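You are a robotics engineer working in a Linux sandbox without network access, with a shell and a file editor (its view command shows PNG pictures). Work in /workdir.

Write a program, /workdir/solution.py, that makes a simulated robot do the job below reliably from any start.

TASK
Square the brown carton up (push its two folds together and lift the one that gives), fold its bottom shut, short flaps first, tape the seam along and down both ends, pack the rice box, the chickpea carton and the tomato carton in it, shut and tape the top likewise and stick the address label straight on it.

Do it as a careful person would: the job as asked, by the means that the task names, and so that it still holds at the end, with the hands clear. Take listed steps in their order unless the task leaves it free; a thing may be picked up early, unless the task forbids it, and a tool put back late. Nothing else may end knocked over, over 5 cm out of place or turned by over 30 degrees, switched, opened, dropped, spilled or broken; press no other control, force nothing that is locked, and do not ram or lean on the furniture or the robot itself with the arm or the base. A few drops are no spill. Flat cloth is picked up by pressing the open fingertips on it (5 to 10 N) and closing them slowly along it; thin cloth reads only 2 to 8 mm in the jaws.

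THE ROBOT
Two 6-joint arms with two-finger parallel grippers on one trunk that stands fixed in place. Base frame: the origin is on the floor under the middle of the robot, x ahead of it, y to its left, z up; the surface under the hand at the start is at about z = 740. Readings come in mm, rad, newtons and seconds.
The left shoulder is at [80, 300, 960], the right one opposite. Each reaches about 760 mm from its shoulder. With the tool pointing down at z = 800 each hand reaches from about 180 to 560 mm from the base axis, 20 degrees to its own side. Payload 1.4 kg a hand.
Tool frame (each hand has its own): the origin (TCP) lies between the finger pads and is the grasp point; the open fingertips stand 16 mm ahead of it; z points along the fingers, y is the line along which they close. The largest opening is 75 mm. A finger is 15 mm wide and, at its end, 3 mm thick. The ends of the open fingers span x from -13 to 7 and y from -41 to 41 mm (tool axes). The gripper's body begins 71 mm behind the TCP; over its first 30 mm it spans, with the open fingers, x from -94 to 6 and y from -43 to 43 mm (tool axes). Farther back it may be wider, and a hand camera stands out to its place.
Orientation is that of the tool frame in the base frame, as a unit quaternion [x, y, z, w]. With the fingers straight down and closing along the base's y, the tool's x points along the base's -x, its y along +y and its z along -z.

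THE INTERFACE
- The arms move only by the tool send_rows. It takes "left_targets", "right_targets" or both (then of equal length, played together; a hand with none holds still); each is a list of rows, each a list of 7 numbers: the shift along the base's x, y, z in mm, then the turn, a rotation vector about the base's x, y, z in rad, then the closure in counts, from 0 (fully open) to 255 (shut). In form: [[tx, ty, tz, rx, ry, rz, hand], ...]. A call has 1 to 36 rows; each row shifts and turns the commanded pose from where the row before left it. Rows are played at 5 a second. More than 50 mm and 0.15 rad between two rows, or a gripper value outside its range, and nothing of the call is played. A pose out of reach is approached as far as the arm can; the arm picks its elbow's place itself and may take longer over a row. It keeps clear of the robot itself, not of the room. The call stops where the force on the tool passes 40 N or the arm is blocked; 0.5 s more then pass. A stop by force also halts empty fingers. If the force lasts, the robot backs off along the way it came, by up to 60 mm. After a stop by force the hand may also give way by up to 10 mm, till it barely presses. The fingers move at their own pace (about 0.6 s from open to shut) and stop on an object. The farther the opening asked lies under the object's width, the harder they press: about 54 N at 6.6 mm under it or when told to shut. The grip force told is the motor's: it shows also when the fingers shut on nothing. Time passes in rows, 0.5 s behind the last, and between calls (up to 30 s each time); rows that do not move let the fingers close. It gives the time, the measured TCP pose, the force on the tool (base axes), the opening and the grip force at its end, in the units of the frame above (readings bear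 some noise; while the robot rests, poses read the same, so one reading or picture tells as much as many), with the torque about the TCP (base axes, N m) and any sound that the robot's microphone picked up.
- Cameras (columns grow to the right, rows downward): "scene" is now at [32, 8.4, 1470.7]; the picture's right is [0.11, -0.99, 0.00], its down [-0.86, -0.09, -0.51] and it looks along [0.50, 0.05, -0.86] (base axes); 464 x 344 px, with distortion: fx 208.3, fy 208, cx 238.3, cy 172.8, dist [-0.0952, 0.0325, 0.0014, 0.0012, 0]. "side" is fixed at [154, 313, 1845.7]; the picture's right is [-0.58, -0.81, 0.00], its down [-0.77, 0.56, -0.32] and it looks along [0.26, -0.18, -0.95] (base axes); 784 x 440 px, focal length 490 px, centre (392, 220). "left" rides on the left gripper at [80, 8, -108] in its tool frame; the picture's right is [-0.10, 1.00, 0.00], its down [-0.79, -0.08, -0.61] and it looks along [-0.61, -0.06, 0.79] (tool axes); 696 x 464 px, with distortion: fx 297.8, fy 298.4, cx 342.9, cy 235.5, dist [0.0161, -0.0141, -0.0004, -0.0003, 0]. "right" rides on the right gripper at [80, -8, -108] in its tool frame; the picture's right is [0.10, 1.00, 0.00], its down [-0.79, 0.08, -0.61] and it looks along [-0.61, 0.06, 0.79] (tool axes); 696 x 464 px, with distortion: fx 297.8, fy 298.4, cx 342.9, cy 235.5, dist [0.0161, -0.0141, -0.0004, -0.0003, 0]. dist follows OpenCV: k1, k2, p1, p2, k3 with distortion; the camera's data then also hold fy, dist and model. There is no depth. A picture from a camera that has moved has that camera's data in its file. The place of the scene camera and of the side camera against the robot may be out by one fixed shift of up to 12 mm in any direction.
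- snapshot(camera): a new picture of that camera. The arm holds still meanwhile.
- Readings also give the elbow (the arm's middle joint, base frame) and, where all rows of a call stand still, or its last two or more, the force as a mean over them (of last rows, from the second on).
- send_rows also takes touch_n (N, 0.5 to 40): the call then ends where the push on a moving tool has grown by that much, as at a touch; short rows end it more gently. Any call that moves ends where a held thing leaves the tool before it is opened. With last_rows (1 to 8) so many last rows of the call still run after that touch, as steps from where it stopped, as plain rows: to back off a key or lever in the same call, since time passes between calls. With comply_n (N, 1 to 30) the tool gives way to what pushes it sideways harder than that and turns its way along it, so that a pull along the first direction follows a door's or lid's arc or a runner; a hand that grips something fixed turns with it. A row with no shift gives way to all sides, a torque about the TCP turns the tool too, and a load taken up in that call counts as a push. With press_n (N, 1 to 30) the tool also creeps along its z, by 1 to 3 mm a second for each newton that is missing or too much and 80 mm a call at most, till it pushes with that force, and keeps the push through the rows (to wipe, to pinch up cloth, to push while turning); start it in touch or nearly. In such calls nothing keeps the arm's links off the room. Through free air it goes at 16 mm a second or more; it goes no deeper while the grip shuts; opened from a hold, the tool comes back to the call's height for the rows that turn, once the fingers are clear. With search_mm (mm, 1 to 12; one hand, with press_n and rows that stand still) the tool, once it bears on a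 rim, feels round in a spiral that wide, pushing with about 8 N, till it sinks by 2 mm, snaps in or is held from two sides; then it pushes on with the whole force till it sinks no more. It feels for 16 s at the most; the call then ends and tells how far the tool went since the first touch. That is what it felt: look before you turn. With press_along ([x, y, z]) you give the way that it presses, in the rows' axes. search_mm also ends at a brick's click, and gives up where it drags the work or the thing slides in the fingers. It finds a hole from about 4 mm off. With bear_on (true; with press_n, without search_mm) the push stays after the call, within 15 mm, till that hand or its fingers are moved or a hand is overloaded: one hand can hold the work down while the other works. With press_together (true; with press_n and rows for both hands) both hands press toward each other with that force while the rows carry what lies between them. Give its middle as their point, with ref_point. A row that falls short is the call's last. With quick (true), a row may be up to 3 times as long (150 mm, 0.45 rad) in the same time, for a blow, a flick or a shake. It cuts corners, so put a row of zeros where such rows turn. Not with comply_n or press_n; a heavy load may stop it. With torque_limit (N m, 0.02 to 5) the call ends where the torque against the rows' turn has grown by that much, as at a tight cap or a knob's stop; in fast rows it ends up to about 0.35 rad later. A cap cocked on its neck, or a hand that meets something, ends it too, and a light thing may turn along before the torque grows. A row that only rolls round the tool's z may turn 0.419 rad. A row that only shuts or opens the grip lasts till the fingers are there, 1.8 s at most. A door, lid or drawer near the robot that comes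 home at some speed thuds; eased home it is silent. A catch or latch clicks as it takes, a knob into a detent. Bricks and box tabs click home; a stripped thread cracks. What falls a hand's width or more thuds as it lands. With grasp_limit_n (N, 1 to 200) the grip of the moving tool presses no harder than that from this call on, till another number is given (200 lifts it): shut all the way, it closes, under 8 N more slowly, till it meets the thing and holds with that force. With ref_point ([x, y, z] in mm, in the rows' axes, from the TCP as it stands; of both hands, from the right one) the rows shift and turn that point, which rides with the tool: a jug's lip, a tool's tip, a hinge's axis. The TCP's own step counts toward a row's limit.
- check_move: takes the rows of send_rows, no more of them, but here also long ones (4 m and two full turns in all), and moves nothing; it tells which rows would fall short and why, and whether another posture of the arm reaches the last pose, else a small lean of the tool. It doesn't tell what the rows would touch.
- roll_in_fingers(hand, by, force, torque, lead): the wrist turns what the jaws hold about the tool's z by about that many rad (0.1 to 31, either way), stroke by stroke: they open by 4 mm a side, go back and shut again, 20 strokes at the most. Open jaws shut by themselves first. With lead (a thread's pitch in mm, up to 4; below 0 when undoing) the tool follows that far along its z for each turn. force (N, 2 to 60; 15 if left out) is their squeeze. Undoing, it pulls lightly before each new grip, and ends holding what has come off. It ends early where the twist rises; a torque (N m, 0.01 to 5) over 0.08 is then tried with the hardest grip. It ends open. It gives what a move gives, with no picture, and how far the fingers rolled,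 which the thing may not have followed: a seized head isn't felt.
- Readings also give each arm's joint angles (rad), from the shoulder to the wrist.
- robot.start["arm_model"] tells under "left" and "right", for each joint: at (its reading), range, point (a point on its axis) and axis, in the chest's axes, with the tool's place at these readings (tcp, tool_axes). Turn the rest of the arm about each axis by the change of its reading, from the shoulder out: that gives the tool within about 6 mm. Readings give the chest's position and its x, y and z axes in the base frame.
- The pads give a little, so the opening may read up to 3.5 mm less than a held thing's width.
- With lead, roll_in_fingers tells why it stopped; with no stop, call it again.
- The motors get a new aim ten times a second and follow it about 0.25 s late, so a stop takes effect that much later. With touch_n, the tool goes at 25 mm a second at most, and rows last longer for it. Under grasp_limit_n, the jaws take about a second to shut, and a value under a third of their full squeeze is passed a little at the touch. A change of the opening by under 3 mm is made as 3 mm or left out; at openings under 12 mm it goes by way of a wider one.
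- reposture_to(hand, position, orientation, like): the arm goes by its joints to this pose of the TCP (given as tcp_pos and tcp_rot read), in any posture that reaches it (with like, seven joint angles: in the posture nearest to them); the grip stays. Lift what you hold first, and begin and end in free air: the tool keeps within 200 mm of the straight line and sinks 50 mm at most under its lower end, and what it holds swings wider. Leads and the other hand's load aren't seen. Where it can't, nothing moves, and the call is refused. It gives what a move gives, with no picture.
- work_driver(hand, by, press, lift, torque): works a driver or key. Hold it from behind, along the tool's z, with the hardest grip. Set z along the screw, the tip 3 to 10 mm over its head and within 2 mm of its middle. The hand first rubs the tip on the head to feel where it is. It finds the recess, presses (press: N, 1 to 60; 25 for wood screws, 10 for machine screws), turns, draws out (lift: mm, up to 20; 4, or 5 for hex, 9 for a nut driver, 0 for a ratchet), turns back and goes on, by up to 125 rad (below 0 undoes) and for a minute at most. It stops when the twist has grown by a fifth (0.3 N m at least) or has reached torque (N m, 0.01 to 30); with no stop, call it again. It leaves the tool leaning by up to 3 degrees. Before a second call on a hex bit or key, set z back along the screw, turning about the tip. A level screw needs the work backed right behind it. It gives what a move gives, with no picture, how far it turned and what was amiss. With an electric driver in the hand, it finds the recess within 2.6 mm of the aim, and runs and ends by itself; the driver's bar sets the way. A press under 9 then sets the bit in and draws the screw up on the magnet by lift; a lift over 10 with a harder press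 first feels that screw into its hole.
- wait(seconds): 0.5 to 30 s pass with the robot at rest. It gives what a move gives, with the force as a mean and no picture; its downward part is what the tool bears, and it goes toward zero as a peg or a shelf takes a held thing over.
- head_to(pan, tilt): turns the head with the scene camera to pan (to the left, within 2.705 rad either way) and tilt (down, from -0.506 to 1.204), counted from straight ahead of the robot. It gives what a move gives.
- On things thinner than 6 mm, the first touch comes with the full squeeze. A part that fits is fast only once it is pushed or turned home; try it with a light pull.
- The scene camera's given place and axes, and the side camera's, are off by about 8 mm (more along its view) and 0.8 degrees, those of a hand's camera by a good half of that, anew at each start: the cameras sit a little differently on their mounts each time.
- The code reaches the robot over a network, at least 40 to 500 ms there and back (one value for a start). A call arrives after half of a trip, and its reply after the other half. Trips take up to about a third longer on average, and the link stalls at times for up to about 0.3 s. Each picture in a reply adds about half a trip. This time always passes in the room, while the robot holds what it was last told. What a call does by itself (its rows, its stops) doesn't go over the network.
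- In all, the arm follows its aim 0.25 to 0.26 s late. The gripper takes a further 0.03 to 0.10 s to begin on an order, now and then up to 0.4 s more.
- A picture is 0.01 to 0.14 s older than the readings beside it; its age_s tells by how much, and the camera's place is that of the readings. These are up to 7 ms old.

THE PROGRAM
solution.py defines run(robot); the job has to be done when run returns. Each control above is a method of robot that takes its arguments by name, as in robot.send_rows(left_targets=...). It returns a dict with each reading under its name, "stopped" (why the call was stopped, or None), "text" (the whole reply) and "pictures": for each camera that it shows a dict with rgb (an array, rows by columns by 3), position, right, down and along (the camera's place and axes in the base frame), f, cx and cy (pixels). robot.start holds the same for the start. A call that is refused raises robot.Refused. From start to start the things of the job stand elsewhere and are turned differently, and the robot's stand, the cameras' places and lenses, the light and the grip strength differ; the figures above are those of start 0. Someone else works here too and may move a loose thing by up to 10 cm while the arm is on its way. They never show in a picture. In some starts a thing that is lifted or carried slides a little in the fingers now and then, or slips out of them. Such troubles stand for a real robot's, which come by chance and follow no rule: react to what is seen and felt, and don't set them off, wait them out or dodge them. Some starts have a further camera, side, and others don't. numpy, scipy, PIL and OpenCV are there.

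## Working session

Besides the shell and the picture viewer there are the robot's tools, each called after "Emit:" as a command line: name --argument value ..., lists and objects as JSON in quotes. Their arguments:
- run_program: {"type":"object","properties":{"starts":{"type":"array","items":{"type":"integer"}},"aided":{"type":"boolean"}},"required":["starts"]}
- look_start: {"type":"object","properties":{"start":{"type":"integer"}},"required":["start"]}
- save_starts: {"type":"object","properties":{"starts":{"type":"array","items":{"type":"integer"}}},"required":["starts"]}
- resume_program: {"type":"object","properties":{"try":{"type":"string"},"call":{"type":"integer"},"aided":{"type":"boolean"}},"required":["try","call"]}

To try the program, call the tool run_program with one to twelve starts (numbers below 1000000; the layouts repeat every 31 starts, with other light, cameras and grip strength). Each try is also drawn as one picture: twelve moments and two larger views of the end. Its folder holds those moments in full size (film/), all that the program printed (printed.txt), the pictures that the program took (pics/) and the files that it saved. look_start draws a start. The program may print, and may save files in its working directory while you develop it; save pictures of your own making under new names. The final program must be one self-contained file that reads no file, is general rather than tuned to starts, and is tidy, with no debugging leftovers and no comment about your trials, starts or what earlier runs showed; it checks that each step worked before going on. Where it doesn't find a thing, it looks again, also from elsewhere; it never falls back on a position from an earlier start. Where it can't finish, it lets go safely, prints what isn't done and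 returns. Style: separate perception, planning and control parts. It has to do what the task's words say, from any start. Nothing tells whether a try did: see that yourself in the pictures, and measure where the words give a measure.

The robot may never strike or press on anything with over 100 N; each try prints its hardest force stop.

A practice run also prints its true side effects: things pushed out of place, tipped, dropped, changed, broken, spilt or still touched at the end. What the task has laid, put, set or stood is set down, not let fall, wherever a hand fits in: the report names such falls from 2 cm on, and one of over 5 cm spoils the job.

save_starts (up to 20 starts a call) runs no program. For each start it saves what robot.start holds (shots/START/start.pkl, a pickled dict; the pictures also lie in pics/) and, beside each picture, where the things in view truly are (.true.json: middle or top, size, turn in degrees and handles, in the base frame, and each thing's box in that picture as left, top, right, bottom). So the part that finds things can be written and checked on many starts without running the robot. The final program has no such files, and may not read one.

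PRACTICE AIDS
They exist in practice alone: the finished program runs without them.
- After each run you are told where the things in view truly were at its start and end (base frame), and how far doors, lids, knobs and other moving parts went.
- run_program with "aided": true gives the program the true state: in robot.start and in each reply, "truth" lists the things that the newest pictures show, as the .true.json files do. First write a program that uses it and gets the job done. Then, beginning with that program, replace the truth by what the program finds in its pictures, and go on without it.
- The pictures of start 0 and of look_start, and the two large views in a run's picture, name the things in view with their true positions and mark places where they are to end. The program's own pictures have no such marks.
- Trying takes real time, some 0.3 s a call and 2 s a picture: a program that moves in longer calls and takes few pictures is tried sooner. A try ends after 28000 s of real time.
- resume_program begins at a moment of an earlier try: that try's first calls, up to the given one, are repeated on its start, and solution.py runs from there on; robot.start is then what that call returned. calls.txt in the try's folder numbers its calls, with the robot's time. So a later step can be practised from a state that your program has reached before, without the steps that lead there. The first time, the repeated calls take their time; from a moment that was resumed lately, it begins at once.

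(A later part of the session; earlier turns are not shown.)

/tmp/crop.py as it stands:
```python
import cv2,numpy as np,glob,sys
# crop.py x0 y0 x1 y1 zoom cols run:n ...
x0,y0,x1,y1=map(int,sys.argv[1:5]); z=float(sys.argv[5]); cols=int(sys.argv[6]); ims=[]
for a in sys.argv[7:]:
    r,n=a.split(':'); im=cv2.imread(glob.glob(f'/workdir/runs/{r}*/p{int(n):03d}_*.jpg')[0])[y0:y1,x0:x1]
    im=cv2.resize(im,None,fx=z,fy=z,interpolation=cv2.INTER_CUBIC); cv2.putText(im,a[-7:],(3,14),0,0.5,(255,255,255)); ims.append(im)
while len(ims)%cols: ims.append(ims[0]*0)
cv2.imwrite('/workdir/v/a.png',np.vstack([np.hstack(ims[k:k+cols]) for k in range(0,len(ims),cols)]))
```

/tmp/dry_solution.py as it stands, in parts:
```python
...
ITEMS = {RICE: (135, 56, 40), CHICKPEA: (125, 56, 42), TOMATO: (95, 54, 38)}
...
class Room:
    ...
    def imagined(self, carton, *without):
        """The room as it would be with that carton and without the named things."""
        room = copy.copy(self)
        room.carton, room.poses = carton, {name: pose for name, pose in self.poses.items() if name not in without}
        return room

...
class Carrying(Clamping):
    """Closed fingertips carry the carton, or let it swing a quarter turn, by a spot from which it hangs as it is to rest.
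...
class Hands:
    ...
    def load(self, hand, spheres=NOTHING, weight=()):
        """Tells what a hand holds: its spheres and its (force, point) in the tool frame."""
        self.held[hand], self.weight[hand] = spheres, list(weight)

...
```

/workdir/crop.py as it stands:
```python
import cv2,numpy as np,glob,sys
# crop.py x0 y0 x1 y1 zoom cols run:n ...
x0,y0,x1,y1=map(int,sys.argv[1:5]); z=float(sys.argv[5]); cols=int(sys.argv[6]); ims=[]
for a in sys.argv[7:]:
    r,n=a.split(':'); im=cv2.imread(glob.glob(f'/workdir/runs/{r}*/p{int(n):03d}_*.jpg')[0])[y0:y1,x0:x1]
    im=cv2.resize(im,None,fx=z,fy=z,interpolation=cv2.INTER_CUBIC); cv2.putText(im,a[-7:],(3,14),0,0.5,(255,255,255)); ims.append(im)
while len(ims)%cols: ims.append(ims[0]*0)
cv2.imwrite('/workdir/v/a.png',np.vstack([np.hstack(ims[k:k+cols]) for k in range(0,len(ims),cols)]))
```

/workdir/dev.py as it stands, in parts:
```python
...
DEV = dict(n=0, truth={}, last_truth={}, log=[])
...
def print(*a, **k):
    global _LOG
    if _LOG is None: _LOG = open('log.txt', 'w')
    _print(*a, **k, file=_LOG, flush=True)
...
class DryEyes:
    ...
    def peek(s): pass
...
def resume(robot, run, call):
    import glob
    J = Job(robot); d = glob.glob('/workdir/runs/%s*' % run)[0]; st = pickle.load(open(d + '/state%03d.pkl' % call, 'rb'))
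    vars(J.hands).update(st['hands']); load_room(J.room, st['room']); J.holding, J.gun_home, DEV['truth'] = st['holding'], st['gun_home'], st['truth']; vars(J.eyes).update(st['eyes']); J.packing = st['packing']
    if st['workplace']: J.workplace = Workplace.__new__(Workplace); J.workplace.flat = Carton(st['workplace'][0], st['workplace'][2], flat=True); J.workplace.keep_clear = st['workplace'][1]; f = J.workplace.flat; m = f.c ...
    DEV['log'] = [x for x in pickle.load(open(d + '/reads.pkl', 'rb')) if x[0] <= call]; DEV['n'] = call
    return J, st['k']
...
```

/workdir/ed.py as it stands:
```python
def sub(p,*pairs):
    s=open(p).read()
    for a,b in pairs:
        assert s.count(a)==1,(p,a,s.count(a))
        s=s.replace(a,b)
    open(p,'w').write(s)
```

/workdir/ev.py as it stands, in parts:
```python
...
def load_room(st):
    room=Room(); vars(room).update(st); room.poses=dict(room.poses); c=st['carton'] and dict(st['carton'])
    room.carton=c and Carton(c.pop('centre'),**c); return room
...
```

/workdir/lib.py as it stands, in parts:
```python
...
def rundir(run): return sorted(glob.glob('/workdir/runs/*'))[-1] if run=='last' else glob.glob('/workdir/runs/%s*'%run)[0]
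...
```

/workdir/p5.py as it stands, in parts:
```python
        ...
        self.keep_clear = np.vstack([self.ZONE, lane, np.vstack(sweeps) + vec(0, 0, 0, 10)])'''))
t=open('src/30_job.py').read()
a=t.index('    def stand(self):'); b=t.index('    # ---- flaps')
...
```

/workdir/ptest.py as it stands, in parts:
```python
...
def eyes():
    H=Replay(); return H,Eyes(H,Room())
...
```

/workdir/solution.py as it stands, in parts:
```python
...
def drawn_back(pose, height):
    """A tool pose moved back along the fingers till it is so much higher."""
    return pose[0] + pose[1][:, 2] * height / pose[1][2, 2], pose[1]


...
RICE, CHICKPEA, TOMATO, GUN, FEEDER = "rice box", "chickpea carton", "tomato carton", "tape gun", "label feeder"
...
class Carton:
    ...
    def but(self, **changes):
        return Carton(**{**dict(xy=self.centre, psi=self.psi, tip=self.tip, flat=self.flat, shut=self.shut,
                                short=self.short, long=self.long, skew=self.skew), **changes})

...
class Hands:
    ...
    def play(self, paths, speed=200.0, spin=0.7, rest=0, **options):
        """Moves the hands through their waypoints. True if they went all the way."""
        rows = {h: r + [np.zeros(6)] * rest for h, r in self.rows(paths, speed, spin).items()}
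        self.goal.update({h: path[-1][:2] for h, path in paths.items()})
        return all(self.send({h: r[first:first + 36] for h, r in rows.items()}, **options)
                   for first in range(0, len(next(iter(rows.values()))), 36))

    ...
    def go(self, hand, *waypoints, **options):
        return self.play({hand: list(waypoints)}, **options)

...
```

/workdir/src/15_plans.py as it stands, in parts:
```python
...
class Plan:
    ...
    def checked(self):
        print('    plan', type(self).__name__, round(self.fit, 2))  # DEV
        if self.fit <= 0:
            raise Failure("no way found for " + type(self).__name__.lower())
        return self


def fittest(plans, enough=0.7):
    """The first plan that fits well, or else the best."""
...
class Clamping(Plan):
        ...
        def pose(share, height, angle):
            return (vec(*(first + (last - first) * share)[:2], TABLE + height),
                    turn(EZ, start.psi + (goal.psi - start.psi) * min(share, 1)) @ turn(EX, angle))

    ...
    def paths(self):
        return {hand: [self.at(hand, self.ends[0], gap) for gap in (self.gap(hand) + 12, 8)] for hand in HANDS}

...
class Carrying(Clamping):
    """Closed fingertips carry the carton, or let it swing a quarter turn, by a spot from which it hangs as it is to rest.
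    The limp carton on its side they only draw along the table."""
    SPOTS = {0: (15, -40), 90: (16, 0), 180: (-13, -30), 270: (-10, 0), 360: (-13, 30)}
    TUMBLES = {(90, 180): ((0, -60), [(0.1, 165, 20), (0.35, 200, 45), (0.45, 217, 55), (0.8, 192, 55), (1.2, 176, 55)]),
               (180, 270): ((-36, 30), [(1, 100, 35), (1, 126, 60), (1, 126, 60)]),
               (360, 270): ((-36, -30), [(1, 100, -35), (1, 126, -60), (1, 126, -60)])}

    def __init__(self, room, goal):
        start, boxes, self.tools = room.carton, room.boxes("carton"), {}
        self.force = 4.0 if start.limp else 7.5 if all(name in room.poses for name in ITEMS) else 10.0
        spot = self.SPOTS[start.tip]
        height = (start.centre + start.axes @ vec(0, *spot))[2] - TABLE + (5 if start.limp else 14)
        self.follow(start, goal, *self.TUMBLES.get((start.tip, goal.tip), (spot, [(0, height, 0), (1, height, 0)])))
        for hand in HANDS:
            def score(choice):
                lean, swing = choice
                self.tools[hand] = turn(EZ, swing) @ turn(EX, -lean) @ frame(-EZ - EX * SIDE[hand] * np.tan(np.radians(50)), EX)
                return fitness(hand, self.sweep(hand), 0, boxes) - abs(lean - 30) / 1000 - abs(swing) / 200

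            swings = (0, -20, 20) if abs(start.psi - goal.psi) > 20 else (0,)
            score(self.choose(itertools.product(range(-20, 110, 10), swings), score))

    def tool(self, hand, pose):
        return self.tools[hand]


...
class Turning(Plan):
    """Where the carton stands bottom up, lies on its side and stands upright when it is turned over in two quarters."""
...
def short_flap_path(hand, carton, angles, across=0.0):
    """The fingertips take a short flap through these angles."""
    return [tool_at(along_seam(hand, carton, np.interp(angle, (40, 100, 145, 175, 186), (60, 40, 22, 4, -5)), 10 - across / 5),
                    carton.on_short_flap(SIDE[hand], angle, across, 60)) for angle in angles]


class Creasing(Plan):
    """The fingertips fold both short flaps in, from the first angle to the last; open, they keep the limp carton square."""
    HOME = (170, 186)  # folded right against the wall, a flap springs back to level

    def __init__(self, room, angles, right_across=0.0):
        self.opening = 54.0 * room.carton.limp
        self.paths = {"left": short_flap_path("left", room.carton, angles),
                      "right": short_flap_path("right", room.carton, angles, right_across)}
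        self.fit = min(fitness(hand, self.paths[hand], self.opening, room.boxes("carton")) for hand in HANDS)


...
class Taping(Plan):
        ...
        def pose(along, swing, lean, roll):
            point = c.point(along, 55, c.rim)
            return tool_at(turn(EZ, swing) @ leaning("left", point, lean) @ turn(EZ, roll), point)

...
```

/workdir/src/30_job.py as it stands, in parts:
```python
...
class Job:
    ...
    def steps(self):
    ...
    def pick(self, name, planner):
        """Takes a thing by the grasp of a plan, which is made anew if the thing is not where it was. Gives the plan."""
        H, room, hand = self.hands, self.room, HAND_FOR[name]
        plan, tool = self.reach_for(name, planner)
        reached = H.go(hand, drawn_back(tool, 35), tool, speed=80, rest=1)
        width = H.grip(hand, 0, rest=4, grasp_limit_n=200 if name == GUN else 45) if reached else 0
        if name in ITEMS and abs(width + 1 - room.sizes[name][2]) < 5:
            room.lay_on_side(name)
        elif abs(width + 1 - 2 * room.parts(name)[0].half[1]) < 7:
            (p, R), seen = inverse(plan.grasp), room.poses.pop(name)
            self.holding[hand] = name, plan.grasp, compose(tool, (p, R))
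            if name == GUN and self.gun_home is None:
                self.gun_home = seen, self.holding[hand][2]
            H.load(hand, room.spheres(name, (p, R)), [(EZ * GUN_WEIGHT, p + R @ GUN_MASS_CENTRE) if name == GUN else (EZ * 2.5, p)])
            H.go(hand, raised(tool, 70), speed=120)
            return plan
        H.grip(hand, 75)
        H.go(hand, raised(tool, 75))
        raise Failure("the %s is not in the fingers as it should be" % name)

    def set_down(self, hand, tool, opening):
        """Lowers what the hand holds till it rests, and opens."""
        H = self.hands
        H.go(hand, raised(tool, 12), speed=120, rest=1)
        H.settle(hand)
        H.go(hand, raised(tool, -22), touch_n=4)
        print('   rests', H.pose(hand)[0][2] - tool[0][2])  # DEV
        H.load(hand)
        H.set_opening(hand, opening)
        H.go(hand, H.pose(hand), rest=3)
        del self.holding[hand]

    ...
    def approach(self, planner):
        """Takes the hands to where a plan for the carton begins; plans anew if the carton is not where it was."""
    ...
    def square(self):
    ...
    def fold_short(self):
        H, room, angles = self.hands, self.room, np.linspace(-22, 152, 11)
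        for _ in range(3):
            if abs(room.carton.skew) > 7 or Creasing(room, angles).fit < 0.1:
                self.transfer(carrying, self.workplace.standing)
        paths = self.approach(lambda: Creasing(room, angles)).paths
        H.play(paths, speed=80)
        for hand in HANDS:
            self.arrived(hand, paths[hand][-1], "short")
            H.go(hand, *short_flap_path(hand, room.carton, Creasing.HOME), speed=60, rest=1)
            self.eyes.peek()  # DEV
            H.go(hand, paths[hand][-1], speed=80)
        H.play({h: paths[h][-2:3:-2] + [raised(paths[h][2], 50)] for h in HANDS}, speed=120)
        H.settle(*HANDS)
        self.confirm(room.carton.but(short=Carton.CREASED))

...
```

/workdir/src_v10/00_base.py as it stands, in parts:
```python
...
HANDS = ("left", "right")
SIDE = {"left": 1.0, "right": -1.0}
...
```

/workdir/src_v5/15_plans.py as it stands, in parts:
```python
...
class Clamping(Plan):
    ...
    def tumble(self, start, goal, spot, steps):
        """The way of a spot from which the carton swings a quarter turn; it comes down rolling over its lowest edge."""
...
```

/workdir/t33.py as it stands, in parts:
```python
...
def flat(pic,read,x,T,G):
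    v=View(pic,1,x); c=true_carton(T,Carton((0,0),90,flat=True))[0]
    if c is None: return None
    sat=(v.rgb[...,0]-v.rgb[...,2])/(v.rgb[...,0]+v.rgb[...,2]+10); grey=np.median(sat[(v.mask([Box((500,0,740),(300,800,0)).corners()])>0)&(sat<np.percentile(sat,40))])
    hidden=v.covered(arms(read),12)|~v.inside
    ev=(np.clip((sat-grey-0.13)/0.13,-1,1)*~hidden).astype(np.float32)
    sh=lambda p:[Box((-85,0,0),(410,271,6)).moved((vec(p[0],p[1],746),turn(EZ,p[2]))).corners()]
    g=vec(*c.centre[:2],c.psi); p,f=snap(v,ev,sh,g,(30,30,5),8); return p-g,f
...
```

```bash
cd /workdir && cat ed.py | head -20; sed -n 406,515p src/15_plans.py; grep -n "def drawn_back\|def raised\|def tool_at\|^TIP" -A3 src/00_base.py src/10_shapes.py | head -30
```

```text
def sub(p,*pairs):
    s=open(p).read()
    for a,b in pairs:
        assert s.count(a)==1,(p,a,s.count(a))
        s=s.replace(a,b)
    open(p,'w').write(s)

class Spreading(Plan):
    """Closed fingertips bend both short flaps outward."""

    def __init__(self, room):
        c, self.carton, self.paths = room.carton, room.carton, {}
        for hand in HANDS:
            R = turn(c.ahead, -SIDE[hand] * 12) @ turn(c.left, -18) @ frame(-EZ, c.left)
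            poses = [tool_at(R, c.on_short_flap(SIDE[hand], angle, 0, 62)) for angle in np.linspace(30, -102, 9)]
            self.paths[hand] = [raised(poses[0], 55)] + poses
        self.fit = min(fitness(hand, self.paths[hand], 0, room.boxes("carton")) for hand in HANDS)


class Bending(Plan):
    """The left fingers pinch the end of the near (away = -1) or far (away = 1) long flap and turn it about its hinge.
    Pushed instead, an upright flap would tip the light carton over."""
    opening, ANGLES, DEPTH, OUT = 56.0, (0, 25, 50, 76), 24.0, 58.0

    def __init__(self, room, away):
        self.carton, self.away, boxes = room.carton, away, room.boxes("carton")

        def score(choice):
            self.tilt, self.roll = choice
            return fitness("left", [self.at(a) for a in self.ANGLES] + [self.at(0, 55), self.at(Carton.BENT, 55)],
                           self.opening, boxes) - self.tilt / 300 + self.roll / 50

        score(self.choose(itertools.product((0, 10, 20, 30), (1, -1)), score))
        self.paths = {"left": [self.at(0, 55), self.at(0)]}

    def at(self, angle, back=0.0):
        c = self.carton
        point = c.on_long_flap(self.away, angle, c.LENGTH / 2 - self.DEPTH + back, self.OUT)
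        inward = unit(c.on_long_flap(self.away, angle, 0, 0) - c.on_long_flap(self.away, angle, 0, 1))
        return tool_at(frame_zx(inward * np.tan(np.radians(self.tilt)) - c.left, inward * self.roll), point)


class Folding(Plan):
    """The closed left fingertips push a long flap from an angle on till it is shut."""
    FORCE = 4.5

    def __init__(self, room, away, first=36, along=80, holding=None):
        """holding: where the right hand holds a short flap down meanwhile."""
        c = self.carton = room.carton
        self.away, self.angles = away, np.arange(first, 91, 18)
        points = [c.on_long_flap(away, a, along, np.interp(a, (0, 36, 90), (64, 62, 54))) for a in self.angles]
        points = [points[0] - unit(self.push(first)) * gap for gap in (45, 22)] + points + [points[-1] + EZ * 75]
        boxes, opposite = room.boxes("carton"), c.long_flap(-away, c.long[away < 0])

        def path(choice):
            R = along_seam("left", c, choice[0], 0) @ turn(EX, -choice[1]) @ turn(EZ, choice[2])
            return [tool_at(R, point) for point in points]

        def score(choice):
            poses = path(choice)
            margin = reach("left", poses) / 0.3
            if margin <= 0:
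                return margin
            s = spheres_at("left", poses, 0)
            palm = s[:, 2 * len(FINGER):]
            gaps = [clearance(s, boxes), clearance(s[2:], [opposite]), clearance(palm, [c.body()]),
                    *[clearance(palm[k], [c.long_flap(away, a)]) for k, a in enumerate(self.angles, 2)]]
            if holding:
                gaps.append(gap_between(s[:6], spheres_at("right", [holding], 0)).min() / 2)
            return min(1.0, margin, min(gaps) / 25) - 0.3 + 0.3 * poses[0][1][:, 2] @ unit(self.push((first + 90) / 2))

        poses = path(self.choose(itertools.product((15, 30, 45, 58), (-15, 0, 15, 30, 45), (-90, -45, 0, 45, 90)), score))
        self.paths = {"left": poses[:2]}
        self.arc = [pose + ([(self.push(a), TIP)],) for a, pose in zip(self.angles, poses[2:])]

    def push(self, angle):
        return (-self.carton.ahead * self.away * np.cos(np.radians(angle)) - EZ * np.sin(np.radians(angle))) * self.FORCE

    def against(self, pose, force):
        """Waypoints at which the right fingertips, bearing down at a pose, take up the push."""
        return [pose + ([(-self.push(a) * vec(1, 1, 0) - EZ * force, TIP)],) for a in self.angles]


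class HeldFolding(Folding):
    """The same for the far flap of the empty carton, which would slide: the right fingertips press the near flap down."""

    def __init__(self, room):
        c, boxes = room.carton, room.boxes("carton")

        def path(choice):
            return [tool_at(along_seam("right", c, *choice), c.point(-55, -42, c.rim + height)) for height in (90, 45, 20, 0)]

        down = path(self.choose(itertools.product((25, 35, 45), (0, 10, 20)), lambda choice: min(0.8, fitness(
            "right", path(choice), 0, boxes)) - abs(choice[0] - 35) / 200 + choice[1] / 500))
        super().__init__(room, 1, holding=down[-1])
        self.paths["right"] = down


def long_flap_fit(room, away):
    """How well a long flap can be bent and then pushed shut where the carton stands."""
    bent = room.imagined(room.carton.but(long=(Carton.FOLDED, Carton.BENT)))
    return min(Bending(room, away).fit, 1.5 * Folding(bent, away).fit)


class Closing(Plan):
    """A place where both long flaps can be shut and taped."""

    def __init__(self, room):
        self.carton = room.carton
        self.fit = min(long_flap_fit(room, -1), long_flap_fit(room, 1))
        if self.fit > 0:
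            self.fit = min(self.fit, Taping(room).fit)


# ---- packing

src/00_base.py:14:TIP = np.array([1.0, 0.0, 16.0])  # the fingertips in the tool frame
src/00_base.py-15-
src/00_base.py-16-
src/00_base.py-17-class Failure(Exception):
--
src/10_shapes.py:43:def raised(pose, height):
src/10_shapes.py-44-    return pose[0] + EZ * height, pose[1]
src/10_shapes.py-45-
src/10_shapes.py-46-
src/10_shapes.py:47:def drawn_back(pose, height):
src/10_shapes.py-48-    """A tool pose moved back along the fingers till it is so much higher."""
src/10_shapes.py-49-    return pose[0] + pose[1][:, 2] * height / pose[1][2, 2], pose[1]
src/10_shapes.py-50-
--
src/10_shapes.py:52:def tool_at(R, point, local=TIP):
src/10_shapes.py-53-    """The tool pose that puts a point of the tool frame at a point of the base frame."""
src/10_shapes.py-54-    return np.asarray(point, float) - R @ np.asarray(local, float), R
src/10_shapes.py-55-
```

```bash
cd /workdir && cp -r src src_v11 && python3 - <<'E'
from ed import sub
sub('src/15_plans.py',('''    """The fingertips fold both short flaps in, from the first angle to the last; open, they keep the limp carton square."""
''','''    """The fingertips fold both short flaps in, from the first angle to the last.
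    The limp carton they meet open and flat on its end walls, and shear it square as they go: it would rather fall flat."""
'''),
('''        self.opening = 54.0 * room.carton.limp
        self.paths = {"left": short_flap_path("left", room.carton, angles),
                      "right": short_flap_path("right", room.carton, angles, right_across)}
''','''        c, self.paths = room.carton, {}
        self.opening, self.carton = 54.0 * c.limp, c.but(psi=c.psi - (c.skew + 2) * c.limp, skew=0)
        for hand, across in zip(HANDS, (0.0, right_across)):
            aside = (c.left - self.carton.left) * SIDE[hand] * c.LENGTH / 2
            self.paths[hand] = [(p + aside * np.interp(angle, (0, 35), (1, 0)), R) for angle, (p, R) in
                                zip(angles, short_flap_path(hand, self.carton, angles, across))]
'''))
sub('src/30_job.py',('''        paths = self.approach(lambda: Creasing(room, angles)).paths
        H.play(paths, speed=80)
''','''        plan = self.approach(lambda: Creasing(room, angles))
        paths, room.carton = plan.paths, plan.carton
        H.play({h: paths[h][:4] for h in HANDS}, speed=14)
        self.eyes.peek()  # DEV
        H.play({h: paths[h][4:] for h in HANDS}, speed=70)
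'''),
('''        reached = H.go(hand, drawn_back(tool, 35), tool, speed=80, rest=1)
''','''        H.go(hand, drawn_back(tool, 35), speed=80, rest=1)
        if name == GUN:
            tool = self.over_table(hand, tool)
        reached = H.go(hand, tool, speed=80, rest=1)
'''),
('''    def set_down(self, hand, tool, opening):
''','''    def over_table(self, hand, tool):
        """Feels for the table on both sides of the gun's handle; gives the grasp with the fingertips just over it."""
        H = self.hands
        H.go(hand, drawn_back(tool, -30), touch_n=6)
        higher = H.pose(hand)[0][2] + 6 - tool[0][2]
        print('   table felt', round(higher, 1))  # DEV
        return drawn_back(tool, higher) if higher < 28 else tool

    def set_down(self, hand, tool, opening):
'''))
E
grep -n "^HANDS" src/00_base.py; for d in runs/088_*; do echo -n "${d: -3}:"; grep -m1 "roller \[" $d/log.txt | sed 's/.*off//' | tr '\n' ' '; done; echo
cat > e_y.py <<'E'
def exp(robot):
    J,k=resume(robot,'088_start227',242); H,room=J.hands,J.room
    DEV['tilts']=1
    steps(J,7,7,0.5)
E
cat src/*.py dev.py e_y.py > solution.py
```

```text
10:HANDS = ("left", "right")
227: [ 0.  0. -3.] 228: [ 0.   0.  10.7] 229: [ 0.   0.  -4.5] 231:232:233: [ 0.   0.  12.3] 234: [ 0.  0. -5.] 236: [ 0.   0.  -6.3] 237: [0.  0.  7.3] 249: [ 0.   0.  -8.3] 255: [ 0.   0.  12.1] 261:
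```

Emit:
resume_program --try "088_start227" --call 242 --aided true

```text
start 227: the program ran to its end; ended at 671 s after 62 calls; force stops 0; side effects: none; picture: runs/091_start227/film.png
truly, at the start (base frame, mm): brown carton middle [368.0, 50.0, 742.0], turned -87.0 degrees; rice box middle [384.0, 401.0, 760.0], turned -133.0 degrees; brown carton inside top [324.0, 47.0, 828.0], turned -87.0 degrees; chickpea carton middle [351.0, 266.0, 761.0], turned 180.0 degrees; tomato carton middle [395.0, -460.0, 759.0], turned -93.0 degrees; address label middle [538.0, 325.0, 815.0], turned -73.0 degrees; brown carton back bottom flap middle [283.0, -125.0, 752.0], turned to 0.0 degrees (shut 90.0, open 0.0); brown carton front bottom flap middle [275.0, 45.0, 742.0], turned to 0.0 degrees (shut 90.0, open 0.0); brown carton back wall middle [376.0, -120.0, 752.0], turned to 178.0 degrees (shut 90.0, open 0.0); brown carton left bottom flap middle [277.0, 80.0, 749.0], turned to 0.0 degrees (shut 90.0, open 0.0); brown carton left wall middle [367.0, 85.0, 749.0], turned to 2.0 degrees (shut 90.0, open 0.0); brown carton back top flap middle [470.0, -116.0, 752.0], turned to 0.0 degrees (shut 90.0, open 0.0); label feeder middle [563.0, 333.0, 777.0], turned -73.0 degrees; brown carton left top flap middle [457.0, 89.0, 749.0], turned to 0.0 degrees (shut 90.0, open 0.0); brown carton front top flap middle [462.0, 54.0, 742.0], turned to 0.0 degrees (shut 90.0, open 0.0); red tape gun middle [421.0, -304.0, 769.0], turned -7.0 degrees
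truly, at the end (base frame, mm): brown carton middle [528.0, 4.0, 792.0], turned -91.0 degrees; rice box middle [384.0, 401.0, 760.0], turned -133.0 degrees; brown carton inside top [441.0, 6.0, 748.0], turned -91.0 degrees; chickpea carton middle [301.0, 505.0, 761.0], turned -180.0 degrees; tomato carton middle [395.0, -522.0, 759.0], turned -85.0 degrees; address label middle [538.0, 325.0, 815.0], turned -73.0 degrees; brown carton left top flap middle [444.0, 125.0, 882.0], turned to 0.2 degrees (shut 90.0, open 0.0); brown carton right wall middle [438.0, -119.0, 792.0], turned to 87.7 degrees (shut 90.0, open 0.0); brown carton right top flap middle [438.0, -118.0, 882.0], turned to 0.7 degrees (shut 90.0, open 0.0); brown carton left wall middle [444.0, 125.0, 792.0], turned to 87.7 degrees (shut 90.0, open 0.0); brown carton right bottom flap middle [437.0, -76.0, 748.0], turned to 92.8 degrees (shut 90.0, open 0.0); brown carton left bottom flap middle [444.0, 82.0, 747.0], turned to 91.9 degrees (shut 90.0, open 0.0); brown carton back wall middle [354.0, 2.0, 792.0], turned to 92.3 degrees (shut 90.0, open 0.0); brown carton back top flap middle [355.0, 2.0, 886.0], turned to 0.7 degrees (shut 90.0, open 0.0); brown carton back bottom flap middle [397.0, 1.0, 742.0], turned to 90.0 degrees (shut 90.0, open 0.0); brown carton front top flap middle [528.0, 4.0, 886.0], turned to -0.6 degrees (shut 90.0, open 0.0)
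truly, parts that move: brown carton back bottom flap turns from 90 (shut) to 0 (open) degrees: 0 at the start, 0 to 90.4 on the way, 90 at the end; brown carton front bottom flap turns from 90 (shut) to 0 (open) degrees: 0 at the start, -0.9 to 90.4 on the way, 90.2 at the end; brown carton back wall turns from 90 (shut) to 0 (open) degrees: 178 at the start, 45 to 178 on the way, 92.3 at the end; brown carton left bottom flap turns from 90 (shut) to 0 (open) degrees: 0 at the start, 0 to 172 on the way, 91.9 at the end; brown carton left wall turns from 90 (shut) to 0 (open) degrees: 2 at the start, 2 to 135 on the way, 87.7 at the end; brown carton back top flap turns from 90 (shut) to 0 (open) degrees: 0 at the start, -0.1 to 7.6 on the way, 0.7 at the end; brown carton left top flap turns from 90 (shut) to 0 (open) degrees: 0 at the start, -0.1 to 0.2 on the way, 0.2 at the end; brown carton front top flap turns from 90 (shut) to 0 (open) degrees: 0 at the start, -1.7 to 3.2 on the way, -0.6 at the end
```

```bash
cd /workdir; grep -v picture runs/091_start227/log.txt | sed -E 's/e\[0. 0. 0.\] r\[0 0 0\]//g; s/(b|f|l|r)(t|b)f=-?[0-9]+ ?//g' | cut -c1-170 | sed -n 14,60p
```

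```text
252 t600.6 | l [406 174 901] e[-7.7 -12.2  7. ] r[-4 1 -3] F[1 0 -2] o0.0 | r [406 -174 901] e[-8.4 14.3 6.7] r[4 1 3] F[0 0 0] o0.0 
   C=0 tip 90 [408.1   1.3] 91.6   (5175 0.87 0.87) ERR [ 2.4 -1.2] -0.3 miss 2 bw=92 lw=87 
    plan Carrying 0.77
254 t603.5 | l [335 173 882] e[-1.1 0.6 0.4] r[0 0 0] F[-1 0 0] o0.0 
255 t606.3 | r [344 -174 882] e[-0.8 -0.8 2.6] r[0 0 0] F[1 0 0] o0.0 
   moved=False tip 90 [407.7   1.6] 91.7   (5156 0.87 0.89) (5156 0.87 0.89) ERR [ 2.  -0.9] -0.2 miss 2 bw=92 lw=87 
257 t608.5 | l [336 143 882] e[0.7 -0.6 0.1] r[0 0 0] F[-1 1 0] o0.0 | r [344 -144 882] e[-0. -1.2 -0.3] r[0 0 0] F[-1 0 0] o0.0 
258 t610.8 | l [343 133 881]  F[0 6 1] o0.0 | r [351 -137 879]  F[1 -6 2] o0.0 
259 t612.4 | l [351 133 896]  F[-1 8 -2] o0.0 | r [359 -136 897]  F[-1 -7 -1] o0.0 
     tilt [95, 95] h 158 turn 15 bw=92 lw=87 
261 t614.5 | l [369 133 922]  F[-3 7 0] o0.0 | r [376 -136 922]  F[0 -6 -1] o0.0 
     tilt [103, 103] h 186 turn 35 bw=92 lw=87 
263 t616.6 | l [388 132 954]  F[-2 8 0] o0.0 | r [392 -135 952]  F[-1 -9 -1] o0.0 
     tilt [118, 118] h 217 turn 55 bw=92 lw=87 
265 t618.8 | l [437 132 926]  F[-2 7 1] o0.0 | r [438 -135 926]  F[-2 -5 0] o0.0 
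     tilt [124, 124] h 188 turn 55 bw=92 lw=87 
267 t620.9 | l [461 132 901]  F[1 6 0] o0.0 | r [461 -134 901]  F[2 -6 1] o0.0 
     tilt [133, 133] h 162 turn 55 bw=92 lw=87 
269 t623.0 | l [449 131 885]  F[0 8 1] o0.0 | r [449 -134 884]  F[1 -9 2] o0.0 
     tilt [129, 128] h 144 turn 55 bw=92 lw=87 
   spans [246 246 246 245 244 243 243]
271 t625.7 | l [455 174 899] e[-1.3 -11.2  6.4] r[-3 0 0] F[-1 -1 0] o0.0 | r [455 -174 899] e[-2.1 11.2 6.6] r[3 1 0] F[-1 1 0] o0.0 
     faces 180 1.16 -0.01 -0.02
     faces 90 1.17 -0.01 -0.03
     faces 270 1.17 -0.01 -0.03
     faces 360 1.16 -0.01 -0.02
   C=0 tip 180 [561.7   5.3] 91.6   (3470 0.76 0.94) (3451 0.75 0.78) (3489 0.77 0.95) (3475 0.77 0.94) ERR [ 1.2 -0.3] -0.6 miss 3 bw=92 lw=87 
    plan Carrying 0.98
273 t629.1 | l [537 178 866] e[-0.1 0.7 0.3] r[0 0 0] F[-2 0 0] o0.0 
274 t633.7 | r [546 -169 866] e[-0.6 1.6 0.1] r[0 0 0] F[0 0 -1] o0.0 
   moved=False tip 180 [561.8   5.2] 91.5   (3467 0.76 0.94) (3467 0.76 0.94) ERR [ 1.3 -0.3] -0.7 miss 3 bw=92 lw=87 
276 t635.8 | l [538 148 866] e[-0.4 -0.9 0.9] r[0 0 0] F[1 0 0] o0.0 | r [545 -139 866] e[-0.4 0.5 1. ] r[0 0 0] F[1 0 0] o0.0 
277 t638.1 | l [541 137 864]  F[-1 5 1] o0.0 | r [549 -128 864]  F[-1 -5 1] o0.0 
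278 t639.7 | l [518 135 873]  F[2 7 0] o0.0 | r [524 -129 873]  F[2 -7 -1] o0.0 
279 t641.3 | l [467 132 871]  F[1 8 0] o0.0 | r [470 -132 872]  F[1 -8 -2] o0.0 
280 t642.9 | l [446 132 863]  F[0 8 2] o0.0 | r [448 -133 863]  F[-1 -11  5] o0.0 
281 t644.2 | l [446 131 859]  F[0 8 2] o0.0 | r [448 -134 859]  F[0 -8 2] o0.0 
   spans [242 241 242 242 242]
282 t646.6 | l [435 174 866] e[-11.3 -11.8  1.8] r[-3 2 -3] F[0 0 -1] o0.0 | r [435 -174 866] e[-13.  13.7  2.5] r[3 2 4] F[0 1 -2] o0.0 
   C=0 tip 180 [445.2   3.4] 91.2   (4615 0.78 0.93) ERR [1.2 1.6] 0.1 miss 3 bw=92 lw=87 
    plan Carrying 0.99
284 t648.5 | l [400 176 807] e[-0.8 0.1 1.8] r[0 0 -1] F[-1 0 1] o0.0 
285 t649.7 | r [407 -171 807] e[-1.7 0.1 3. ] r[0 0 1] F[0 0 0] o0.0 
   moved=False tip 180 [445.2   3.2] 91.3   (4614 0.78 0.93) (4614 0.78 0.93) ERR [1.2 1.5] 0.2 miss 3 bw=92 lw=87 
287 t651.9 | l [400 146 807] e[-0.9 -0.7 -0. ] r[0 0 0] F[-1 1 1] o0.0 | r [406 -141 807] e[1. -0.2 -1.3] r[0 0 0] F[0 -1 1] o0.0 
288 t654.1 | l [404 136 802]  F[0 5 1] o0.0 | r [411 -132 801]  F[0 -6 2] o0.0 
289 t655.8 | l [405 134 816]  F[0 6 -2] o0.0 | r [411 -133 815]  F[2 -5 -1] o0.0 
```

```bash
cd /workdir && python3 - <<'E'
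exec(open('/workdir/ev.py').read())
import pickle
st=pickle.load(open(rundir('088_start227')+'/state242.pkl','rb')); room=load_room(st['room'])
V={'old':((0,-60),[(0.1,165,20),(0.35,200,45),(0.45,217,55),(0.8,192,55),(1.2,176,55)]),
'A':((0,-60),[(0.1,175,8),(0.3,215,20),(0.45,238,55),(0.8,205,55),(1.2,176,55)]),
'B':((0,-60),[(0.1,175,12),(0.3,215,30),(0.5,238,65),(0.8,205,65),(1.2,176,65)]),
'C':((0,-60),[(0.2,175,8),(0.5,215,20),(0.7,238,55),(1.0,205,55),(1.3,176,55)]),
'D':((0,-60),[(0.2,175,15),(0.5,215,30),(0.7,238,55),(1.0,205,55),(1.3,176,55)]),
'E':((0,-60),[(0.2,175,20),(0.4,215,40),(0.6,238,70),(0.9,205,70),(1.3,176,70)]),
}
for k,v in V.items():
    Carrying.TUMBLES[(90,180)]=v; out=[]
    for x0,x1 in ((400,455),(410,455),(430,475),(458,515),(480,535)):
        for y in (0,-60):
            s=room.carton.but(xy=(x0,y),psi=90); p=Carrying(room.imagined(s,GUN,*ITEMS),s.but(xy=(x1,y),tip=180)); out.append('%.2f'%p.fit)
    print(k,out,len(p.way))
E
```

```text
old ['0.78', '0.85', '0.94', '0.89', '0.81', '0.96', '0.06', '-0.02', '-0.28', '-0.24'] 19
A ['0.78', '0.85', '0.94', '0.89', '0.69', '0.57', '0.06', '-0.02', '-0.09', '-0.44'] 21
B ['0.22', '0.42', '0.41', '0.60', '0.27', '0.41', '-0.41', '-0.66', '-1.31', '-1.19'] 22
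C ['0.22', '0.42', '0.41', '0.60', '0.27', '0.41', '-0.15', '-0.58', '-1.09', '-1.36'] 21
D ['0.44', '0.51', '0.52', '0.67', '0.69', '0.57', '0.05', '-0.12', '-0.68', '-0.90'] 19
E ['-0.02', '0.01', '0.06', '0.17', '-0.41', '-0.48', '-0.24', '-0.86', '-1.19', '-1.08'] 23
```

```bash
cd /workdir && python3 - <<'E'
from ed import sub
sub('src/15_plans.py',('[(0.1, 165, 20), (0.35, 200, 45), (0.45, 217, 55), (0.8, 192, 55), (1.2, 176, 55)]','[(0.1, 175, 8), (0.3, 215, 20), (0.45, 238, 55), (0.8, 205, 55), (1.2, 176, 55)]'))
E
cat > e_y.py <<'E'
def exp(robot):
    J,k=resume(robot,'088_start227',242); H,room=J.hands,J.room
    DEV['tilts']=1
    J.turning = fittest((Turning(room, xy) for xy in Turning.PLACES), 0.55).checked()
    J.tumble(Carrying, J.turning.first, J.turning.side)
E
cat src/*.py dev.py e_y.py > solution.py
```

```text
(no output)
```

Emit:
resume_program --try "088_start227" --call 242 --aided true

```text
start 227: the program ran to its end; ended at 628 s after 32 calls; force stops 0; side effects: none; picture: runs/092_start227/film.png
truly, at the start (base frame, mm): brown carton middle [368.0, 50.0, 742.0], turned -87.0 degrees; rice box middle [384.0, 401.0, 760.0], turned -133.0 degrees; brown carton inside top [324.0, 47.0, 828.0], turned -87.0 degrees; chickpea carton middle [351.0, 266.0, 761.0], turned 180.0 degrees; tomato carton middle [395.0, -460.0, 759.0], turned -93.0 degrees; address label middle [538.0, 325.0, 815.0], turned -73.0 degrees; brown carton back bottom flap middle [283.0, -125.0, 752.0], turned to 0.0 degrees (shut 90.0, open 0.0); brown carton front bottom flap middle [275.0, 45.0, 742.0], turned to 0.0 degrees (shut 90.0, open 0.0); brown carton back wall middle [376.0, -120.0, 752.0], turned to 178.0 degrees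 (shut 90.0, open 0.0); brown carton left bottom flap middle [277.0, 80.0, 749.0], turned to 0.0 degrees (shut 90.0, open 0.0); brown carton left wall middle [367.0, 85.0, 749.0], turned to 2.0 degrees (shut 90.0, open 0.0); brown carton back top flap middle [470.0, -116.0, 752.0], turned to 0.0 degrees (shut 90.0, open 0.0); label feeder middle [563.0, 333.0, 777.0], turned -73.0 degrees; brown carton left top flap middle [457.0, 89.0, 749.0], turned to 0.0 degrees (shut 90.0, open 0.0); brown carton front top flap middle [462.0, 54.0, 742.0], turned to 0.0 degrees (shut 90.0, open 0.0); red tape gun middle [421.0, -304.0, 769.0], turned -7.0 degrees
truly, at the end (base frame, mm): brown carton middle [452.0, 4.0, 915.0], turned -89.0 degrees; rice box middle [384.0, 401.0, 760.0], turned -133.0 degrees; chickpea carton middle [301.0, 505.0, 761.0], turned -180.0 degrees; tomato carton middle [395.0, -522.0, 759.0], turned -85.0 degrees; address label middle [538.0, 325.0, 815.0], turned -73.0 degrees; brown carton right wall middle [454.0, -121.0, 828.0], turned to 87.7 degrees (shut 90.0, open 0.0); brown carton left wall middle [450.0, 122.0, 828.0], turned to 87.7 degrees (shut 90.0, open 0.0); brown carton right top flap middle [364.0, -123.0, 829.0], turned to -0.0 degrees (shut 90.0, open 0.0); brown carton right bottom flap middle [497.0, -78.0, 827.0], turned to 93.2 degrees (shut 90.0, open 0.0); brown carton left bottom flap middle [496.0, 80.0, 830.0], turned to 92.5 degrees (shut 90.0, open 0.0); brown carton left top flap middle [360.0, 121.0, 828.0], turned to 0.0 degrees (shut 90.0, open 0.0); brown carton front bottom flap middle [502.0, 4.0, 872.0], turned to 90.3 degrees (shut 90.0, open 0.0); brown carton front top flap middle [358.0, 2.0, 916.0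], turned to -0.8 degrees (shut 90.0, open 0.0); brown carton back bottom flap middle [503.0, -2.0, 785.0], turned to 90.2 degrees (shut 90.0, open 0.0); brown carton back wall middle [452.0, -3.0, 742.0], turned to 92.3 degrees (shut 90.0, open 0.0); brown carton back top flap middle [358.0, -4.0, 743.0], turned to 1.2 degrees (shut 90.0, open 0.0)
truly, parts that move: brown carton back bottom flap turns from 90 (shut) to 0 (open) degrees: 0 at the start, 0 to 90.3 on the way, 90.2 at the end; brown carton front bottom flap turns from 90 (shut) to 0 (open) degrees: 0 at the start, 0 to 90.3 on the way, 90.3 at the end; brown carton back wall turns from 90 (shut) to 0 (open) degrees: 178 at the start, 92.3 to 178 on the way, 92.3 at the end; brown carton left bottom flap turns from 90 (shut) to 0 (open) degrees: 0 at the start, 0 to 94.5 on the way, 92.5 at the end; brown carton left wall turns from 90 (shut) to 0 (open) degrees: 2 at the start, 2 to 87.7 on the way, 87.7 at the end; brown carton back top flap turns from 90 (shut) to 0 (open) degrees: 0 at the start, 0 to 1.3 on the way, 1.2 at the end; brown carton left top flap turns from 90 (shut) to 0 (open) degrees: 0 at the start, 0 to 0 on the way, 0 at the end; brown carton front top flap turns from 90 (shut) to 0 (open) degrees: 0 at the start, -0.9 to 0.2 on the way, -0.8 at the end
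```

```bash
cd /workdir; grep -v picture runs/092_start227/log.txt | sed -E 's/e\[0. 0. 0.\] r\[0 0 0\]//g; s/(b|f|l|r)(t|b)f=-?[0-9]+ ?//g' | cut -c1-150 | tail -22 | grep -v faces
```

```text
258 t610.5 | l [336 134 878]  F[-1 7 1] o0.0 | r [346 -136 880]  F[0 -6 3] o0.0 
259 t612.1 | l [348 133 913]  F[0 6 -2] o0.0 | r [358 -136 914]  F[0 -5 0] o0.0 
     tilt [104] h 175 turn 8 bw=92 lw=87 rw=87
261 t614.2 | l [373 132 954]  F[-2 6 -1] o0.0 | r [380 -136 954]  F[-2 -8 -1] o0.0 
     tilt [158] h 218 turn 25 bw=92 lw=87 rw=87
263 t616.2 | l [380 132 968]  F[-1 6 -1] o0.0 | r [385 -136 966]  F[1 -7 0] o0.0 
     tilt [172] h 231 turn 45 bw=92 lw=87 rw=87
265 t618.3 | l [410 131 954]  F[-2 8 0] o0.0 | r [413 -136 952]  F[2 -7 0] o0.0 
     tilt [160] h 216 turn 55 bw=92 lw=87 rw=87
267 t620.4 | l [459 131 921]  F[-2 6 0] o0.0 | r [458 -135 920]  F[-2 -7 0] o0.0 
     tilt [171, 171] h 183 turn 55 bw=92 lw=87 rw=87
269 t622.5 | l [449 131 887]  F[0 8 0] o0.0 | r [450 -134 887]  F[2 -9 2] o0.0 
     tilt [180, 180] h 148 turn 55 bw=92 lw=87 rw=87
271 t624.2 | l [449 131 884]  F[0 7 2] o0.0 | r [450 -134 884]  F[0 -8 2] o0.0 
     tilt [180, 180] h 144 turn 55 bw=92 lw=87 rw=87
   spans [246 246 246 246 245 243 242 242]
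273 t627.1 | l [455 174 899] e[-2.7 -12.1  8.3] r[-4 1 -1] F[-2 -1 0] o0.0 | r [455 -174 899] e[-5.5 13.1 7.6] r[4 1 1] F[-1 0 0] o0.0 
   C=0 tip 180 [453.6   1.6] 90.9   (4656 0.79 0.94) (4610 0.77 0.78) (4673 0.80 0.98) (4656 0.79 0.94) ERR [1.6 1.2] 0.2 miss 3 bw=92 lw=87 rw=87
```

```bash
cd /workdir && f() { awk '/MARK.*step 13/,/MARK.*step 14/' runs/088_start$1/log.txt | grep -B$2 -A$3 '!!!' | grep -v picture | sed -E 's/(b|f|l|r)(b)f=-?[0-9]+ ?//g; s/ +/ /g' | cut -c1-200; }; f 233 24 0; echo; f 249 16 0; sed -n '/^class Taping/,/^class Labelling/p' src/15_plans.py
```

```text
437 t1098.8 | r [585 -407 968] e[-3.7 2.3 -20.1] r[1 4 0] F[0 0 -3] o21.7 
438 t1101.0 | r [582 -404 929] e[0. 0. 0.] r[0 0 0] F[0 0 -2] o21.7 TOUCH2r
 roller [-203.4 94.2 -92.5] off [ 0. 0. 12.8]
 ROLLER seen [-201.9 89.7 -92.5] 0.91 true [-205.4 90.9 -92.5] carton off [-2.4 0. ] 0.5
440 t1104.7 | r [497 -385 1054] e[1. -1.3 -13.7] r[-1 3 0] F[1 0 -4] o21.7 
441 t1111.5 | l [458 -52 934] e[-0.8 0.9 0.2] r[0 0 0] F[-1 1 -1] o74.9 
442 t1114.9 | l [447 -39 842] e[13.5 -18.4 21.5] r[-5 -3 -1] F[-1 2 18] o74.5 
443 t1116.6 | l [440 -28 830] e[17.9 -26.1 28.8] r[-8 -4 -1] F[-2 2 24] o74.5 
444 t1118.1 | l [440 -28 831] e[18.3 -25.6 27.9] r[-8 -4 -1] F[0 1 21] o74.5 
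445 t1119.6 | r [495 -362 1045] e[-2.4 -3.3 -8.5] r[-1 2 -1] F[1 -2 0] o21.7 heard: rip
 roller [-167.2 7.8 8.9] off [-1.5 4.5 12.8]
 ROLLER seen [-143.2 33.3 8.9] 0.08 true None carton off [ 6.1 -3.5] 3.1
447 t1122.6 | r [495 -362 994] e[1.3 -6.5 34.3] r[1 -7 -2] F[1 -4 9] o21.7 
 roller [-169.8 40.9 4.7] off [-1.5 4.5 12.8]
448 t1124.6 | r [493 -334 995] e[0.5 -14.7 40.4] r[-3 -9 -4] F[0 -7 9] o21.7 
 roller [-159.1 47.3 8.9] off [-1.5 4.5 12.8]
449 t1126.6 | r [488 -315 988] e[4.8 -25.5 48.4] r[-7 -12 -7] F[1 -7 10] o21.7 
 roller [-138.7 41.4 14.7] off [-1.5 4.5 12.8]
450 t1128.6 | l [458 -54 859] e[2.5 -4.1 7.9] r[-1 0 0] F[-4 5 7] o74.9 | r [492 -341 1059] e[-1.3 -1.8 -14.8] r[0 3 0] F[-1 0 -3] o21.7 
451 t1130.4 | l [458 -54 904] e[0. -2.5 -0.9] r[0 1 0] F[-2 0 0] o74.9 
452 t1137.5 | l [135 565 990] e[2.7 -1.4 0.3] r[0 1 0] F[0 0 0] o74.9 
453 t1139.8 | r [490 -372 1176] e[2.1 2.3 -28.5] r[2 6 1] F[0 -1 -6] o21.7 heard: snap
!!! Failure('the roller is not on the carton')

451 t1002.8 | r [447 201 886] e[-3.1 -2.3 4.1] r[-12 1 -2] F[-3 -2 6] o21.9 
 roller [116.8 -8.5 10.3] off [ 6.5 7.5 -6.7]
452 t1004.8 | r [445 226 911] e[-1.4 -0.4 -6.4] r[2 0 -1] F[-1 -2 -3] o21.8 
 roller [145.9 -3.2 16.6] off [ 6.5 7.5 -6.7]
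453 t1006.3 | r [445 224 891] e[-1.9 -0.2 -6.5] r[2 0 -1] F[0 -1 -5] o21.8 
 roller [148.4 -3.2 -17.3] off [ 6.5 7.5 -6.7]
454 t1007.4 | r [445 224 891] e[-1.1 -0.9 -11.3] r[2 1 0] F[0 4 -5] o21.8 
 roller [147.1 -1.2 -20.7] off [ 6.5 7.5 -6.7]
455 t1008.7 | l [467 -79 794] e[41.1 -50.8 55.5] r[-12 -13 -4] F[-3 -1 23] o0.0 | r [446 209 890] e[-2. -1.7 -12.7] r[1 1 0] F[1 2 -4] o21.8 
456 t1010.3 | r [447 194 887] e[-2.4 11.5 -8. ] r[5 0 4] F[0 7 -4] o21.8 heard: snap, rip
 roller [127.7 -6.6 -16. ] off [ 6.5 7.5 -6.7]
457 t1012.2 | l [508 -130 849] e[4.2 -5.5 10.2] r[-2 -2 -1] F[-3 3 5] o0.0 | r [445 206 888] e[-1.5 1.4 -9.9] r[2 1 1] F[-1 -1 -4] o21.8 
458 t1013.8 | l [508 -130 894] e[-0.2 -0.8 -3.5] r[0 0 -1] F[0 2 -1] o0.0 
459 t1023.2 | l [154 568 994] e[-1.2 2.2 1.7] r[0 0 0] F[0 1 1] o0.0 
460 t1024.1 | l [135 565 990] e[-0.7 2.2 0. ] r[0 0 0] F[0 2 1] o0.0 
461 t1025.9 | r [442 238 970] e[0. 0. 0.] r[0 0 0] F[0 0 -3] o21.8 right OUT: row 5 (row 5: the arm is stretched; short by 22.0 mm and 0.0 rad) ; heard: snap
!!! Failure('the tape has parted')
class Taping(Plan):
    """The gun's roller goes up the right wall, along the seam and down the left wall; the left hand steadies the carton."""
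    WALL, TAIL, FIRST_NOSE = Carton.END + ROLLER_RADIUS, 50.0, -18.0
    RIGHT_WALL, TOP, LEFT_WALL = (7.0, 0), (0, 9.0), (-7.0, 0)  # the roller's push to the left and down
    PLACES = [((462, -112), 95.5), ((480, -100), 98), ((490, -90), 100)]
    ROLLER_IN_TOOL = compose(inverse(TAPING_GRASP), (ROLLER, np.eye(3)))[0]
    USUAL_OFFSET = (0.0, 0.0, 10.0)  # where the readings put the roller less where it is: along, across, up

    def __init__(self, room):
        self.room, self.carton = room, room.carton
        self.offset = vec(*self.USUAL_OFFSET)
        self.gun = room.spheres(GUN, inverse(TAPING_GRASP))
        self.ahead = self.choose((0, 30, 60, 90), lambda c: min(1, reach("right", [self.beside(-35, c)]) / 0.15) - c / 1000)
        self.level, self.hold = self.beyond_gun()
        self.stops = [(-40, 0), (-40, 58), (15, 58), (62, (58 + self.level) / 2), (Carton.END - 14, self.level)]  # along, nose
        first = [self.at(-self.WALL - 20, height, self.FIRST_NOSE) for height in (-self.TAIL, 25)]
        top = [self.at(along, ROLLER_RADIUS, nose) for along, nose in self.stops]
        self.fit = min(self.fit, fitness("right", first + top, 24, room.boxes("carton", GUN), self.gun),
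                       reach("left", [self.on_seam(80, 56), self.on_seam(0, 40)]) / 0.2)

    def at(self, along, height, nose, press=(0, 0)):
        """A waypoint by the roller's place, the nose's angle from straight down, and the push to the left and down."""
        c = self.carton
        u = -EZ * np.cos(np.radians(nose)) - c.left * np.sin(np.radians(nose))
        R = np.column_stack([u, np.cross(-c.ahead, u), -c.ahead])
        gun = tool_at(R, c.point(*(vec(along, 0, c.rim + height) + self.offset)), ROLLER)
        return compose(gun, TAPING_GRASP) + ([(c.left * press[0] - EZ * press[1], self.ROLLER_IN_TOOL)],)

    def beside(self, height, ahead=None):
        """The waypoint with the roller at a height over the table, to the right of the carton."""
        p, R, _ = self.at(-self.WALL - 75, TABLE + ROLLER_RADIUS + height - self.carton.rim, self.FIRST_NOSE)
        return p + self.carton.ahead * (self.ahead if ahead is None else ahead), R

    def roller(self, tool):
        """Where the roller is at a pose of the tool: along, across, up."""
        return self.carton.offsets(tool[0] + tool[1] @ self.ROLLER_IN_TOOL) - self.offset

    def off(self, tool):
        """The tool's pose with the gun drawn away from the carton, wherever it was."""
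        along, _, height = self.roller(tool)
        return tool[0] + self.carton.left * (40 * np.sign(along) if height < 0 else -30) + EZ * 110, tool[1]

    def on_seam(self, height, tilt):
        """The open left fingers, one on each long flap."""
        c = self.carton
        return tool_at(along_seam("left", c, tilt, 0), c.point(50, 0, c.rim + height))

    def bracing(self, pose):
        """The waypoint at which the left fingertips hold the carton against the roller on the left wall."""
        return pose + ([(self.carton.left * 4 - EZ * 18, TIP)],)

    def beyond_gun(self):
        """The nose's angle at the last corner, and the left fingertips on the far flap with the arm passing over the gun."""
        c, guns = self.carton, {}
        for level in (100, 94, 88, 82, 76):
            last = [self.at(Carton.END - 10, 25, level), self.at(self.WALL + 10, 14, level - 3),
                    self.at(self.WALL + 10, -self.TAIL - 5, level - 13)]
            aimed = ARM["right"].pushing(*self.at(self.WALL, -self.TAIL, level - 13, self.LEFT_WALL))
            guns[level] = (spheres_at("right", last, 24, self.gun), spheres_at("right", [aimed], 24)[0],
                           fitness("right", last, 24, self.room.boxes("carton", GUN), self.gun))

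        def pose(along, swing, lean, roll):
            point = c.point(along, 55, c.rim)
            return tool_at(turn(EZ, swing) @ leaning("left", point, lean) @ turn(EZ, roll), point)

        def score(choice):
            (gun, right, fit), hold = guns[choice[0]], pose(*choice[1:])
            fit = min(fit, reach("left", [hold, raised(hold, 35)]) / 0.25)
            if fit <= 0:
                return fit
            s, left = spheres_at("left", [hold, ARM["left"].pushing(*self.bracing(hold))], 0)
            return min(fit, clearance(s[2 * len(FINGER):], [c.body()]) / 20, (gap_between(s, gun).min() - 10) / 45,
                       (gap_between(left, right) - 25) / 45, gap_between(whole_arm("left", left), whole_arm("right", right)) / 40)

        choice = self.choose(itertools.product(guns, (-40, -10, 20), (-20, 0), (25, 32, 39, 46), (45, 90)), score)
        self.choice = choice  # DEV
        return choice[0], pose(*choice[1:])


class Labelling(Plan):
```

```bash
cd /workdir && ls runs/088_start233/p4[3-6]*.jpg | tr '\n' ' '; python3 crop.py 200 50 400 210 2.4 3 088_start233:439 088_start233:446 088_start233:459
```

```text
runs/088_start233/p430_right.jpg runs/088_start233/p432_right.jpg runs/088_start233/p439_scene.jpg runs/088_start233/p446_scene.jpg runs/088_start233/p461_scene.jpg runs/088_start233/p462_scene.jpg runs/088_start233/p464_right.jpg runs/088_start233/p466_right.jpg Traceback (most recent call last):
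  File "/workdir/crop.py", line 5, in <module>
    r,n=a.split(':'); im=cv2.imread(glob.glob(f'/workdir/runs/{r}*/p{int(n):03d}_*.jpg')[0])[y0:y1,x0:x1]
                                    ~~~~~~~~~~~~~~~~~~~~~~~~~~~~~~~~~~~~~~~~~~~~~~~~~~~~^^^
IndexError: list index out of range
```

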